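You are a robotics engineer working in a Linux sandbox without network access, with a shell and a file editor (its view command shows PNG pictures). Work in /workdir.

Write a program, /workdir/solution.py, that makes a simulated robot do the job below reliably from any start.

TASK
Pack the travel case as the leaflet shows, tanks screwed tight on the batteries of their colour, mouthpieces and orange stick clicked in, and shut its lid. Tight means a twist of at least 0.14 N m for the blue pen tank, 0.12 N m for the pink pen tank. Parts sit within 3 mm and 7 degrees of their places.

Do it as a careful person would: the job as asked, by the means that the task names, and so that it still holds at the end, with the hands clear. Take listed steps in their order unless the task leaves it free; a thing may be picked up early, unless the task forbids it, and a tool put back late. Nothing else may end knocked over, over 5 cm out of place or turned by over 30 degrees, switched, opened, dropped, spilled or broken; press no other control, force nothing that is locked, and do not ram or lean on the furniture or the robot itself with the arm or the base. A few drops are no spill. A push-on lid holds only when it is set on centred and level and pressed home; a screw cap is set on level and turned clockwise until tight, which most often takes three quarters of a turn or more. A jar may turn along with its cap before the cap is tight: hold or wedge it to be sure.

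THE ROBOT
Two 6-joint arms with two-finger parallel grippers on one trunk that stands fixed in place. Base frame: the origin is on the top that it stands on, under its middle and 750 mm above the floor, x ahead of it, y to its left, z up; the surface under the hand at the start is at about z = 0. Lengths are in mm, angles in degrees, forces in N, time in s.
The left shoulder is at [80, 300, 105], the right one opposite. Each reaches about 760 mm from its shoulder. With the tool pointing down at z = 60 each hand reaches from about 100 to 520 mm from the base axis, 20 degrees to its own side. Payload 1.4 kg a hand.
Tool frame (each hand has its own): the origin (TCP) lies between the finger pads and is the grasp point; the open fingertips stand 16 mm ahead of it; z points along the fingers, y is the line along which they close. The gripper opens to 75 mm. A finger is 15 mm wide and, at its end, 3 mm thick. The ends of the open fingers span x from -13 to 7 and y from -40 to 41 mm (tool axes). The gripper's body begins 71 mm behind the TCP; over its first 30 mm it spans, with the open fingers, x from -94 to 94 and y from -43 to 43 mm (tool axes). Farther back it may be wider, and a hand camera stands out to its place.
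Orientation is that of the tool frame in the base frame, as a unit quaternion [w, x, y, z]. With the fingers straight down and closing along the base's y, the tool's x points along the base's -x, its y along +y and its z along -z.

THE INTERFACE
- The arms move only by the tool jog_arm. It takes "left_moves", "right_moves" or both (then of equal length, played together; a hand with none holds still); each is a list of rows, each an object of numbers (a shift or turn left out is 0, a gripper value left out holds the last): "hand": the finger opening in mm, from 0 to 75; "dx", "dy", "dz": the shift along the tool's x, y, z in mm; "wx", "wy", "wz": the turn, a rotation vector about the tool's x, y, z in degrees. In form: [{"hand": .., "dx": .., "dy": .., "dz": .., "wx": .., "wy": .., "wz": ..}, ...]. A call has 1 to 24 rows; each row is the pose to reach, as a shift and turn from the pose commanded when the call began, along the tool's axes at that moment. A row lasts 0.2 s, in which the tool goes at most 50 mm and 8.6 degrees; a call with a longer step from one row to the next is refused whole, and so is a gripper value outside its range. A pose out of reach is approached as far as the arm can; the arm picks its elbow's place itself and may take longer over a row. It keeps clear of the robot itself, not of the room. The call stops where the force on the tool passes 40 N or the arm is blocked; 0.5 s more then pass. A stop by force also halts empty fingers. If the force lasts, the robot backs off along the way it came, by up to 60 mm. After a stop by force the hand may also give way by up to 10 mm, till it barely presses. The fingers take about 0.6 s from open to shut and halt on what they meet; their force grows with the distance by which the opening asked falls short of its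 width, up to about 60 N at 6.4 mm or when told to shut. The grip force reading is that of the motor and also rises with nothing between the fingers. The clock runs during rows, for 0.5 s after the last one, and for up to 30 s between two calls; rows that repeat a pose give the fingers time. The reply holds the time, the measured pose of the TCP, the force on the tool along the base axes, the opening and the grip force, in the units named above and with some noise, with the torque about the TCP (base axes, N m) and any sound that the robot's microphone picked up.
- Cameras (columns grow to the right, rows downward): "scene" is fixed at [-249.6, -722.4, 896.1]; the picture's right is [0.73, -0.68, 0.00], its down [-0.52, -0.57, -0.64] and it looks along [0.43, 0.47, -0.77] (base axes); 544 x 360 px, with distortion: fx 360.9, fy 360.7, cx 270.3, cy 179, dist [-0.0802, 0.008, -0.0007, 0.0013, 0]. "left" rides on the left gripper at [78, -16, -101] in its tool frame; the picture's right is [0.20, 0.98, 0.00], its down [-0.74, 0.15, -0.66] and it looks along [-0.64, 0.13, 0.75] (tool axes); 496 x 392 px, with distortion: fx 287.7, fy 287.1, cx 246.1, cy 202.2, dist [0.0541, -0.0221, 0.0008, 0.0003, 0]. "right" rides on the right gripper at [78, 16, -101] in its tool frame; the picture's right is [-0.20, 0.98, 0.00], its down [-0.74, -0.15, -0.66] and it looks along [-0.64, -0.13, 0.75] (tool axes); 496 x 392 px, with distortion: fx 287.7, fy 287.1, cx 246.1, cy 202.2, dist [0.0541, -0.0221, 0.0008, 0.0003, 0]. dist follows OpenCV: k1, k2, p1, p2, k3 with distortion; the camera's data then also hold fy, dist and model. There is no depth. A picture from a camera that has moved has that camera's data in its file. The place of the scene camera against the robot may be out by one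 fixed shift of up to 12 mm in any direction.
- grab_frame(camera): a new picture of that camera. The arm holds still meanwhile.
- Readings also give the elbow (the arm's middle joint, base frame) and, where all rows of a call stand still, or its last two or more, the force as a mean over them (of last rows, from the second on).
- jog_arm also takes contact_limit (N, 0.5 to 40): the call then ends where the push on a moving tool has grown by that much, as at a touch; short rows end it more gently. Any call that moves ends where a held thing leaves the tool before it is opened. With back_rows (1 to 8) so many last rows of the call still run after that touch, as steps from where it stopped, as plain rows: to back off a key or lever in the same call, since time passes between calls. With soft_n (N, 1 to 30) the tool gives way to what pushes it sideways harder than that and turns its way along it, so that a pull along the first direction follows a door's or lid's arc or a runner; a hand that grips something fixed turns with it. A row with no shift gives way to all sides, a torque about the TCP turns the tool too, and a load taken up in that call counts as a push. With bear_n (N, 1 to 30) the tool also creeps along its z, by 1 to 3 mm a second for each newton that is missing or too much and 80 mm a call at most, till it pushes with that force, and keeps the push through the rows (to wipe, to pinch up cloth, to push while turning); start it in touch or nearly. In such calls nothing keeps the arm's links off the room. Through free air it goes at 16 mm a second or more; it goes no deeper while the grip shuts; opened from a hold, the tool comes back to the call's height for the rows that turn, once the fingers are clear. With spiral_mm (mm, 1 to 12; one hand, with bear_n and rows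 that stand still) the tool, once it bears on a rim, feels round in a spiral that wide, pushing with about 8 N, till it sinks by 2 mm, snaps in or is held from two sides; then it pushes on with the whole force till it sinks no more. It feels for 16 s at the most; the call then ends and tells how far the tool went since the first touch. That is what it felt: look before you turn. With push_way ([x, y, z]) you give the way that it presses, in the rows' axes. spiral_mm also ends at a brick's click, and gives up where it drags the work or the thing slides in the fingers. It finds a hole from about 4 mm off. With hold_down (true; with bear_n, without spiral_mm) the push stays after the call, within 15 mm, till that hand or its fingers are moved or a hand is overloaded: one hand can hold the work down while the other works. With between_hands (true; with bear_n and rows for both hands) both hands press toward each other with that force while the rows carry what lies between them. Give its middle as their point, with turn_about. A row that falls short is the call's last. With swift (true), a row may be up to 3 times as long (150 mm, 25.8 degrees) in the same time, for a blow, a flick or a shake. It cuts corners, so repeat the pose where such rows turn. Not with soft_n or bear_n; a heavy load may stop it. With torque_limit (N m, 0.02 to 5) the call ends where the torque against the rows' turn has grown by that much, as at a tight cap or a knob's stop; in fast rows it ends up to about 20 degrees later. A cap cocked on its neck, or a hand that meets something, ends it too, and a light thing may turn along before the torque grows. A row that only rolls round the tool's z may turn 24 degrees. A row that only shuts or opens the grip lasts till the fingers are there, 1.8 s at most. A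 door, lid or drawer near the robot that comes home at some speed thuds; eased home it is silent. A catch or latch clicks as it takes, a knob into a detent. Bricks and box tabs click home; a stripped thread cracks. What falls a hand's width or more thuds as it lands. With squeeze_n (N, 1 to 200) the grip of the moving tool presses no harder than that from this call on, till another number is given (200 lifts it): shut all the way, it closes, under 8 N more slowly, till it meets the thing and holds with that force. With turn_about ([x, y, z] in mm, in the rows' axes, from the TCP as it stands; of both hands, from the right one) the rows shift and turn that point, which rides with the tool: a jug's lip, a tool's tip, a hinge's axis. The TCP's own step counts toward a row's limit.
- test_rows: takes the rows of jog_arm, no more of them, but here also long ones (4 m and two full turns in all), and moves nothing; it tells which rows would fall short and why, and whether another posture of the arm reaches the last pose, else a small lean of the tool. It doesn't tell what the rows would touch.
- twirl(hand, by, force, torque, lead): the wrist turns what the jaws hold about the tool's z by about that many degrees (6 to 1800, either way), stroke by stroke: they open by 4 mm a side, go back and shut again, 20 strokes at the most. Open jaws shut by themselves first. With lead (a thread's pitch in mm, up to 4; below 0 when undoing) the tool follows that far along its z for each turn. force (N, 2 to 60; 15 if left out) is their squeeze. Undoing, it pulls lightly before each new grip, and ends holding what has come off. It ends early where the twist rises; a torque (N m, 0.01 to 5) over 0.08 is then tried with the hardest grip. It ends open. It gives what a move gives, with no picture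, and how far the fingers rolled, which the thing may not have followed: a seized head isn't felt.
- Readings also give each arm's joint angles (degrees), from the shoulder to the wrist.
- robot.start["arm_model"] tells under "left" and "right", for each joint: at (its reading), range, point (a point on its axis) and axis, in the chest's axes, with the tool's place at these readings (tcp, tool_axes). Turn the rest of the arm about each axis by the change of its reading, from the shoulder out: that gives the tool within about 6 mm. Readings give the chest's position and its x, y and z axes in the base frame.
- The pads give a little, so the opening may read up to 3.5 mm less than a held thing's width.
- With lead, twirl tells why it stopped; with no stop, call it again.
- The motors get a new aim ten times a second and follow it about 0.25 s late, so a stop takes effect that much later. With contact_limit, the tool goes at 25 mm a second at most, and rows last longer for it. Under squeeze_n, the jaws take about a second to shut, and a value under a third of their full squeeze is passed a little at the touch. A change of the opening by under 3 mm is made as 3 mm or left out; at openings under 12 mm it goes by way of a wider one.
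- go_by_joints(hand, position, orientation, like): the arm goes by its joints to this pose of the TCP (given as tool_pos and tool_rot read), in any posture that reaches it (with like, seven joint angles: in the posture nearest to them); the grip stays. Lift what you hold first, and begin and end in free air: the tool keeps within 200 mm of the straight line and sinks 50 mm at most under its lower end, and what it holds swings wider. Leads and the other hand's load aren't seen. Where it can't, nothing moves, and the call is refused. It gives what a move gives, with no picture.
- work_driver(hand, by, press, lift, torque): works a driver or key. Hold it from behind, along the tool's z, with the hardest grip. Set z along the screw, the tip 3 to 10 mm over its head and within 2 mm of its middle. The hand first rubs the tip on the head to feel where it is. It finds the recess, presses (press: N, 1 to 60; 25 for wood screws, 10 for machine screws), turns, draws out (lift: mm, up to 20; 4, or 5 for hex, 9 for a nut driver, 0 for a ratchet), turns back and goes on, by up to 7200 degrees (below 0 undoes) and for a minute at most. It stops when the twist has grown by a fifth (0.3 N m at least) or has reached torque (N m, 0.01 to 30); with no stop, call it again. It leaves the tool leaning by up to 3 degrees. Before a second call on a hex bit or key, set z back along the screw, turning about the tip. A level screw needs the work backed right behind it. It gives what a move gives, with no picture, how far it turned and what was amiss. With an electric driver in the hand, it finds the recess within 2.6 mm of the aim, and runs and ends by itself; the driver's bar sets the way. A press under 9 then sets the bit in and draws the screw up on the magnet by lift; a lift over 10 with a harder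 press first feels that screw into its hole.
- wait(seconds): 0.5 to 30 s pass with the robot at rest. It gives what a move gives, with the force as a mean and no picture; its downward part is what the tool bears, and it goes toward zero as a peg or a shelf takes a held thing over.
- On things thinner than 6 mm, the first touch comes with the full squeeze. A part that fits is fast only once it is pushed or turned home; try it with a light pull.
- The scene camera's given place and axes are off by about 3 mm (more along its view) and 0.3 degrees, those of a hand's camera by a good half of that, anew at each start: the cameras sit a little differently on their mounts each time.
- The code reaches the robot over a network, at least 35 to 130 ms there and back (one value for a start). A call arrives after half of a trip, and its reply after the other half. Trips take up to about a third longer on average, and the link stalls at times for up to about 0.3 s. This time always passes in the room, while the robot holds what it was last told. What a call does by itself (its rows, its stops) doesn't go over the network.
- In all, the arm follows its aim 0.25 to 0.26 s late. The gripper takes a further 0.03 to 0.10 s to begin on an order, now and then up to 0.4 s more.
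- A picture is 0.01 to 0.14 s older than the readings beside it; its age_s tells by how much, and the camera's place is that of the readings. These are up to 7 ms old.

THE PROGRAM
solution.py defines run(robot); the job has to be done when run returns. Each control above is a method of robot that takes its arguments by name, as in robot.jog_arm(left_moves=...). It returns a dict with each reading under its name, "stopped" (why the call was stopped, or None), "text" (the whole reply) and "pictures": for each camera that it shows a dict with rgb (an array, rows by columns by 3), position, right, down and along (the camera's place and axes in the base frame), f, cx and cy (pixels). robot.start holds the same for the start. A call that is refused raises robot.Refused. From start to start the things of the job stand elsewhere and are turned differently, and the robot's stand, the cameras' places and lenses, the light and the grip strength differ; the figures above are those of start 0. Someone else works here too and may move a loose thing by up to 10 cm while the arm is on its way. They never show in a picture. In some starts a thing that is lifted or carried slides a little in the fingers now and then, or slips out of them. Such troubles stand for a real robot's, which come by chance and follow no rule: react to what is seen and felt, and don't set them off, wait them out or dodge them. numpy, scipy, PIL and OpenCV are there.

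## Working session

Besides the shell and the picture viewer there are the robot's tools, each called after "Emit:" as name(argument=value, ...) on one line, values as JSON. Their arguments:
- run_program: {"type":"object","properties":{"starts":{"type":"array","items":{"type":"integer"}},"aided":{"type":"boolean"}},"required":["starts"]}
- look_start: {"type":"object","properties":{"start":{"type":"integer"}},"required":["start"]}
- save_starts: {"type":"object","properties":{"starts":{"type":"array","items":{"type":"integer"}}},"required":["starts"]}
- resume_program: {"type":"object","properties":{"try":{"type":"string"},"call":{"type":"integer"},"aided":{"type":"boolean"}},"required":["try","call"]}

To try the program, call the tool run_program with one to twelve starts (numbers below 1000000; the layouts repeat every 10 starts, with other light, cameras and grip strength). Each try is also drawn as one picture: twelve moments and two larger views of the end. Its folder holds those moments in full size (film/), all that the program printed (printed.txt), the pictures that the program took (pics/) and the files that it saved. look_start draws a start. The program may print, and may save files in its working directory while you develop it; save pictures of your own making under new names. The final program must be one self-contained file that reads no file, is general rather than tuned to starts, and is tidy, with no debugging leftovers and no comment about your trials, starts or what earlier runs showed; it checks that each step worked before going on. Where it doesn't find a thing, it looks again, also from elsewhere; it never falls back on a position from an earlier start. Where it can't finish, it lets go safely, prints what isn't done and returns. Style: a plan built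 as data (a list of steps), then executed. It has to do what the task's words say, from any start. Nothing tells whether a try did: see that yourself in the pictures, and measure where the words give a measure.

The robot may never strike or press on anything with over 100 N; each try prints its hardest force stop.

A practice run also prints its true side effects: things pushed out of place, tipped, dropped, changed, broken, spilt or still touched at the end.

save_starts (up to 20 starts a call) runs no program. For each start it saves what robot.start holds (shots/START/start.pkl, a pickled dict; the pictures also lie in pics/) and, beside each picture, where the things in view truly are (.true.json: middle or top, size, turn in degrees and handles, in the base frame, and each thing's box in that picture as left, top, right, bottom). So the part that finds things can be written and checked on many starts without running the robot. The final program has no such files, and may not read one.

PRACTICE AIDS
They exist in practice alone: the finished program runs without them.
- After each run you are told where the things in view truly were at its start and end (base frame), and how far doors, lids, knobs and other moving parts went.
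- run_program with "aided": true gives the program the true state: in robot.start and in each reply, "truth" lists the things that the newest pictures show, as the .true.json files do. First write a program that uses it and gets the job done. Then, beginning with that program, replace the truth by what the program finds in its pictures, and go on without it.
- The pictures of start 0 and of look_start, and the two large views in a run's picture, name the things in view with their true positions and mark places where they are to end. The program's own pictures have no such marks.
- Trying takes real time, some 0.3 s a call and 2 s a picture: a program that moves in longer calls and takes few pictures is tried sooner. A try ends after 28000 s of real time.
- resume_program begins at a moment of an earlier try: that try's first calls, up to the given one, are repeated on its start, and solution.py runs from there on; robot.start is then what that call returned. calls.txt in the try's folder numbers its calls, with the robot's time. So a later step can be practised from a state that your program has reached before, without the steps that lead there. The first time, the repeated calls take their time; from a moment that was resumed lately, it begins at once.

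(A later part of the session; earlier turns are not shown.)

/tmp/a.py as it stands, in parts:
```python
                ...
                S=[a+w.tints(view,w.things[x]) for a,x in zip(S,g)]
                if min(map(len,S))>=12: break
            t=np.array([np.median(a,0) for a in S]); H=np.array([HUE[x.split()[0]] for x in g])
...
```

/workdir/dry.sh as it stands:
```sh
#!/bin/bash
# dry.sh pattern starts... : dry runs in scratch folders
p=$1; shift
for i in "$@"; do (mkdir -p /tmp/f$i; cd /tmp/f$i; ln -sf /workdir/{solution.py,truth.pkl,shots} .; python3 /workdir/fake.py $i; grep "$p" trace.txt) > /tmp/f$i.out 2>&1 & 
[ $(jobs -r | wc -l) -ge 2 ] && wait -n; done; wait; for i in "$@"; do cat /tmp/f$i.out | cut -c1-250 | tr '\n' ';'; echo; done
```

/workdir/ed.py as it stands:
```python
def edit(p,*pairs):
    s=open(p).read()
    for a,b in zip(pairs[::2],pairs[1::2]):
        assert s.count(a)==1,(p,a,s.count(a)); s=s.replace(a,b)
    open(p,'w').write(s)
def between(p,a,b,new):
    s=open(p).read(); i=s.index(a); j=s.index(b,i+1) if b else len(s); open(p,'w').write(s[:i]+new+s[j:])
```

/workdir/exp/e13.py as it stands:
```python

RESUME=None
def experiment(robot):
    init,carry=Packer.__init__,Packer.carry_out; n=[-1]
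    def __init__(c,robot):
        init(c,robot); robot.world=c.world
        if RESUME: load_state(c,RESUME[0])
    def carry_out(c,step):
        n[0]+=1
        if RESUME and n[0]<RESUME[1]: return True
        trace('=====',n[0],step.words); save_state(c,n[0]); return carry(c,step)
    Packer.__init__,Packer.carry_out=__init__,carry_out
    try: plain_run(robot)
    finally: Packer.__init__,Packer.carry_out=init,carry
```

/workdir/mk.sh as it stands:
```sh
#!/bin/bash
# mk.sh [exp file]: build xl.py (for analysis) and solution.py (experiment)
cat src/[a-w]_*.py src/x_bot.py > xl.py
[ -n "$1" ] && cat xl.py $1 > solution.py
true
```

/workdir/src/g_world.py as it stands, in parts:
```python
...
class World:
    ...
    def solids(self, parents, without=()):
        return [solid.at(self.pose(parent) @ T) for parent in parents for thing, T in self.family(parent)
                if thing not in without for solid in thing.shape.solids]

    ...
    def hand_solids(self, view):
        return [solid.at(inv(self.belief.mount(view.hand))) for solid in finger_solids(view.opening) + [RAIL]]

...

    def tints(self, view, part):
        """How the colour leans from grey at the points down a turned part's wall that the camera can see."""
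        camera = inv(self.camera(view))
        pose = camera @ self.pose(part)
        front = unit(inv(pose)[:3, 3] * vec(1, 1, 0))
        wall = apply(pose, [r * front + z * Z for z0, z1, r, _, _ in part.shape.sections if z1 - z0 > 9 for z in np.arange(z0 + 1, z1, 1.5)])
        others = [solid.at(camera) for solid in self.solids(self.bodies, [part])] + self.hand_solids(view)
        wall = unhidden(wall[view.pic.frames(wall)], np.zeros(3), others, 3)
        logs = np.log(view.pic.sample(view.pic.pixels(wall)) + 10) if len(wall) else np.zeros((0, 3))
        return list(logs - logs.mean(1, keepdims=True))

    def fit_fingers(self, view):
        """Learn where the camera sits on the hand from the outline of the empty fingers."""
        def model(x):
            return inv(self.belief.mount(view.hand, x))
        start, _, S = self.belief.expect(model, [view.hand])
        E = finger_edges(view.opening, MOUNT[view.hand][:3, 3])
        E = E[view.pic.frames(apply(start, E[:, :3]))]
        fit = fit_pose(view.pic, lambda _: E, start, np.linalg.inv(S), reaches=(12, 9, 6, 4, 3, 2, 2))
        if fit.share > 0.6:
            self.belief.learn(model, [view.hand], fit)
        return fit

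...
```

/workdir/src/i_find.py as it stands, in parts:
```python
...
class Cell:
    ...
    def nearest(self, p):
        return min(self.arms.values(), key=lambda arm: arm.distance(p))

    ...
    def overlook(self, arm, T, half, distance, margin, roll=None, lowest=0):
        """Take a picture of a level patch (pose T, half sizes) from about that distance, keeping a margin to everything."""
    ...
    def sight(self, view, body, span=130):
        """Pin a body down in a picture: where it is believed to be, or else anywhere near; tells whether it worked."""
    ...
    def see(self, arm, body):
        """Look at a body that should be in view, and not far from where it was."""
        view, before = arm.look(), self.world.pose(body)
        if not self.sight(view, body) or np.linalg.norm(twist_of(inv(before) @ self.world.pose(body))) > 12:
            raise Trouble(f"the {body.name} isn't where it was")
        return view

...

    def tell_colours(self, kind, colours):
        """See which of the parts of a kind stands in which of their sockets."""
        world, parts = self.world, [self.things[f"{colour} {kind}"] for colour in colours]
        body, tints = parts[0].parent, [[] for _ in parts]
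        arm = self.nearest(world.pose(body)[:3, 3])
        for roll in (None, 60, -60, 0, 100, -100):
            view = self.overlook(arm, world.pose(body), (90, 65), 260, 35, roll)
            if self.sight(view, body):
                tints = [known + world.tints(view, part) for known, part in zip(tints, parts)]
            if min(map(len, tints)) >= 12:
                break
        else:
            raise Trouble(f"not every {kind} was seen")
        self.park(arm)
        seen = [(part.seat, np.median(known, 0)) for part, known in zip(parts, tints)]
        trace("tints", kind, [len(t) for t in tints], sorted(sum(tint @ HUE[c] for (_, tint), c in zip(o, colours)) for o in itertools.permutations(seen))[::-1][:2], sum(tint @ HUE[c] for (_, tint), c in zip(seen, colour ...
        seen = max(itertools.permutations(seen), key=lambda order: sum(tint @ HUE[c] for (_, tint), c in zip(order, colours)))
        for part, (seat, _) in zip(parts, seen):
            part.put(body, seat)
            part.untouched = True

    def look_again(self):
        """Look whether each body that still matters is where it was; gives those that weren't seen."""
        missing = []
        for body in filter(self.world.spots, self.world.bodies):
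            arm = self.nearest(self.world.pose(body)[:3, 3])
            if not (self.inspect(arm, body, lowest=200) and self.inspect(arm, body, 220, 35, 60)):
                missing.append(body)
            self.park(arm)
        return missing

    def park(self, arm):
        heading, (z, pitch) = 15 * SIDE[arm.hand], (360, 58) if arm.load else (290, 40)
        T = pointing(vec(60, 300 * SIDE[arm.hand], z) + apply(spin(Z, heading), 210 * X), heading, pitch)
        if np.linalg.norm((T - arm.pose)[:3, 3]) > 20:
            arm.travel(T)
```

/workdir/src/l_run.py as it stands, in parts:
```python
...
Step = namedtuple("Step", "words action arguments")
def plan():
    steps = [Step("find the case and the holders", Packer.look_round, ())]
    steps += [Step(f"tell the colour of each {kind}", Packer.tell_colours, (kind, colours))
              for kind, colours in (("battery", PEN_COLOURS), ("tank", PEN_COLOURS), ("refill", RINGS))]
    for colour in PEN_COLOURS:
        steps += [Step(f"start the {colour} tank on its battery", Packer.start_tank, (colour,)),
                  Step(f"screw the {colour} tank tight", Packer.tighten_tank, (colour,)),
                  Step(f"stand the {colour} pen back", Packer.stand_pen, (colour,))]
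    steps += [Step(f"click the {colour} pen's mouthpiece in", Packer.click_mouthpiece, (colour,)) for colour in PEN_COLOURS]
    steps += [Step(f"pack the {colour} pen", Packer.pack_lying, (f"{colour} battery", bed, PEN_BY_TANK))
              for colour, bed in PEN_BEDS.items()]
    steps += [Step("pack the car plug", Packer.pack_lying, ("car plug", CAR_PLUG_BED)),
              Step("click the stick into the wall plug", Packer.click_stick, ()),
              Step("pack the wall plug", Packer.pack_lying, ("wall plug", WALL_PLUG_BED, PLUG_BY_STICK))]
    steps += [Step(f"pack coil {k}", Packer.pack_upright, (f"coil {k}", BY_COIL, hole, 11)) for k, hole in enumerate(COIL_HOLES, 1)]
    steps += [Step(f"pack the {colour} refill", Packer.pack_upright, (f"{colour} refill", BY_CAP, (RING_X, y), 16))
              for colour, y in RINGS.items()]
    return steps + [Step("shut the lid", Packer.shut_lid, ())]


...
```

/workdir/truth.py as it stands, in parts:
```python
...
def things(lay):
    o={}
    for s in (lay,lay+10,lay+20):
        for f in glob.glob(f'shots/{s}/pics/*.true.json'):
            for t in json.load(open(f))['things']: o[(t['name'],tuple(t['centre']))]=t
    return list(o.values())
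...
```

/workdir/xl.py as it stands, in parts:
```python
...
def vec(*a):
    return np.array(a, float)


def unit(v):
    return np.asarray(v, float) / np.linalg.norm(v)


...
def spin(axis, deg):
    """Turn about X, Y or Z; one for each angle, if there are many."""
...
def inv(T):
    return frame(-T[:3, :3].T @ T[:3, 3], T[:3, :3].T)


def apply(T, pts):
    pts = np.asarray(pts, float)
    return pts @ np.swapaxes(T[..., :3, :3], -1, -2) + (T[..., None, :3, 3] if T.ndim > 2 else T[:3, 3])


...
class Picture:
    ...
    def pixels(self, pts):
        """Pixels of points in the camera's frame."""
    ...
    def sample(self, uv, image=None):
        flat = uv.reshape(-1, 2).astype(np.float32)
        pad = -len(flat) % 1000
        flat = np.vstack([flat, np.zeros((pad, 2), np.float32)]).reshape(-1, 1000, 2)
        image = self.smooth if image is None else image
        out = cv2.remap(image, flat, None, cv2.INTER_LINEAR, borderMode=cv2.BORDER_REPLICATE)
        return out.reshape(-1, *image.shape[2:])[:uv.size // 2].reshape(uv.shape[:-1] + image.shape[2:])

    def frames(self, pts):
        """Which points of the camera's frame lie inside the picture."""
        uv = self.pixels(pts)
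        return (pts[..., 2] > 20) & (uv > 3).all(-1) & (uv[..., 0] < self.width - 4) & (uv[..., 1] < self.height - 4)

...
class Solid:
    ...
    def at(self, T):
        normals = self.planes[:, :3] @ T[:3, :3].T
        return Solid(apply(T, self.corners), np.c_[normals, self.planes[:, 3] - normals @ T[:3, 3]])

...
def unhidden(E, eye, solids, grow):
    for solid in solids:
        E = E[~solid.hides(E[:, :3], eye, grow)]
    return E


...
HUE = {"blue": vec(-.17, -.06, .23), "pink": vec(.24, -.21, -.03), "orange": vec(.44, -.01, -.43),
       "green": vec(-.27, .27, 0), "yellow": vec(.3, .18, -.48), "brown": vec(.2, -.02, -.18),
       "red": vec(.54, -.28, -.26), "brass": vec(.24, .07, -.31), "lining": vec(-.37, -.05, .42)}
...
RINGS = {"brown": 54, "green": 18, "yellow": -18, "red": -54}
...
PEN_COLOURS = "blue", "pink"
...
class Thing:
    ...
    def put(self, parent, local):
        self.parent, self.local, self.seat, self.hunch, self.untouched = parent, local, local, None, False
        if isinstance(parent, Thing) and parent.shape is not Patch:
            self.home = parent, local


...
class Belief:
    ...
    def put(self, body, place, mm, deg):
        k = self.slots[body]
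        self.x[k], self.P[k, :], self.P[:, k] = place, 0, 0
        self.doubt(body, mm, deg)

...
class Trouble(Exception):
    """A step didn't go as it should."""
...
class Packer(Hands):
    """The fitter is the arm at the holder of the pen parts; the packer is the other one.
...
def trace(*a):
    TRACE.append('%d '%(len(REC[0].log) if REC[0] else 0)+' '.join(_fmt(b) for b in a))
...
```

```bash
cd /workdir && cat > /tmp/e6.py <<'EOF'
from ed import *
between('src/g_world.py','    def tints(self, view, part):','    def fit_fingers(self, view):','''    def tints(self, view, part):
        """How the colour leans from grey, at the points of a turned part's uppermost long wall that the camera can see."""
        camera = inv(self.camera(view))
        pose = camera @ self.pose(part)
        z0, z1, radius, _, _ = [section for section in part.shape.sections if section[1] - section[0] > 9][-1]
        front = radius * unit(inv(pose)[:3, 3] * vec(1, 1, 0))
        wall = apply(pose, [apply(spin(Z, a), front) + z * Z for a in (-30, 0, 30) for z in np.linspace(z0, z1, 9)[2:-1]])
        others = [solid.at(camera) for solid in self.solids(self.bodies, [part])] + self.hand_solids(view)
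        wall = unhidden(wall[view.pic.frames(wall)], np.zeros(3), others, 3)
        logs = np.log(view.pic.sample(view.pic.pixels(wall)) + 10) if len(wall) else np.zeros((0, 3))
        return list(logs - logs.mean(1, keepdims=True))

''')
between('src/i_find.py','    def tell_colours(self','    def look_again(self):','''    def tell_colours(self, kinds, colours):
        """See, for each kind of part in a holder, which colour stands in which socket."""
        world, groups = self.world, [[self.things[f"{colour} {kind}"] for colour in colours] for kind in kinds]
        holder, tints = groups[0][0].parent, {part: [] for parts in groups for part in parts}
        arm = self.nearest(world.pose(holder)[:3, 3])
        for roll in (None, 60, -60, 0, 100, -100):
            view = self.overlook(arm, world.pose(holder), (90, 65), 240, 35, roll)
            if self.sight(view, holder):
                tints = {part: known + world.tints(view, part) for part, known in tints.items()}
            if min(map(len, tints.values())) >= 24:
                break
        self.park(arm)
        if min(map(len, tints.values())) < 10:
            raise Trouble(f"not every part in the {holder.name} was seen")
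        for parts in groups:
            orders = itertools.permutations((part.seat, np.median(tints[part], 0)) for part in parts)
            best = max(orders, key=lambda order: sum(tint @ HUE[colour] for (_, tint), colour in zip(order, colours)))
            trace("tints", [len(tints[p]) for p in parts], all(s is p.seat for (s, _), p in zip(best, parts)), -1000 * np.diff(sorted(sum(t @ HUE[c] for t, c in zip(o, colours)) for o in itertools.permutations([t for _, t in best]))[::-1][:2]))
            for part, (seat, _) in zip(parts, best):
                part.put(holder, seat)
                part.untouched = True

''')
between('src/l_run.py','    steps = [Step("find','    for colour in PEN_COLOURS:','''    steps = [Step("find the case and the holders", Packer.look_round, ()),
             Step("tell the pen parts by their colours", Packer.tell_colours, (("battery", "tank"), PEN_COLOURS)),
             Step("tell the refills by their colours", Packer.tell_colours, (("refill",), RINGS))]
''')
edit('/tmp/a.py','>=12: break','>=24: break')
EOF
PYTHONPATH=. python3 /tmp/e6.py && ./mk.sh && python3 /tmp/a.py; cat src/l_run.py | head -20
```

```text
blue battery [(0.145, 102, 19, 3), (0.161, 122, 20, 3), (0.161, 124, 30, 2), (0.185, 63, 30, 3), (0.217, 126, 30, 2)] 0.312 least n 19 Counter({2: 31, 3: 9})
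blue tank [(0.077, 102, 39, 3), (0.08, 122, 39, 3), (0.097, 82, 36, 2), (0.102, 126, 36, 2), (0.103, 61, 36, 2)] 0.1365 least n 18 Counter({2: 28, 3: 12})
brown refill [(0.077, 62, 30, 2), (0.096, 103, 36, 2), (0.096, 108, 18, 3), (0.098, 61, 36, 3), (0.099, 68, 18, 3)] 0.134 least n 18 Counter({3: 25, 2: 15})


# ---------------------------------------------------------------- the plan

Step = namedtuple("Step", "words action arguments")


def plan():
    steps = [Step("find the case and the holders", Packer.look_round, ()),
             Step("tell the pen parts by their colours", Packer.tell_colours, (("battery", "tank"), PEN_COLOURS)),
             Step("tell the refills by their colours", Packer.tell_colours, (("refill",), RINGS))]
    for colour in PEN_COLOURS:
        steps += [Step(f"start the {colour} tank on its battery", Packer.start_tank, (colour,)),
                  Step(f"screw the {colour} tank tight", Packer.tighten_tank, (colour,)),
                  Step(f"stand the {colour} pen back", Packer.stand_pen, (colour,))]
    steps += [Step(f"click the {colour} pen's mouthpiece in", Packer.click_mouthpiece, (colour,)) for colour in PEN_COLOURS]
    steps += [Step(f"pack the {colour} pen", Packer.pack_lying, (f"{colour} battery", bed, PEN_BY_TANK))
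              for colour, bed in PEN_BEDS.items()]
    steps += [Step("pack the car plug", Packer.pack_lying, ("car plug", CAR_PLUG_BED)),
              Step("click the stick into the wall plug", Packer.click_stick, ()),
```

```bash
cd /workdir && ./mk.sh exp/e13.py && time ./dry.sh " again\|Trace" 0 2
```

```text
The case is packed and shut.;0 cpu 50 [] ['lid 22.51 left [-1 30 0 1]'];
The case is packed and shut.;2 cpu 45 [] ['tip right 23.52', 'lid 21.72 right [-1 34 0 1]'];
real	0m51.586s
user	1m23.248s
sys	0m2.655s
```

```bash
cd /workdir; wc -l src/*.py
```

```text
   160 src/a_kin.py
   169 src/b_vis.py
   170 src/c_shapes.py
   161 src/d_things.py
    60 src/e_search.py
    83 src/f_belief.py
   325 src/g_world.py
   183 src/h_arm.py
   170 src/i_find.py
   513 src/j_hands.py
   269 src/k_job.py
    35 src/l_run.py
    52 src/x_bot.py
  2350 total
```

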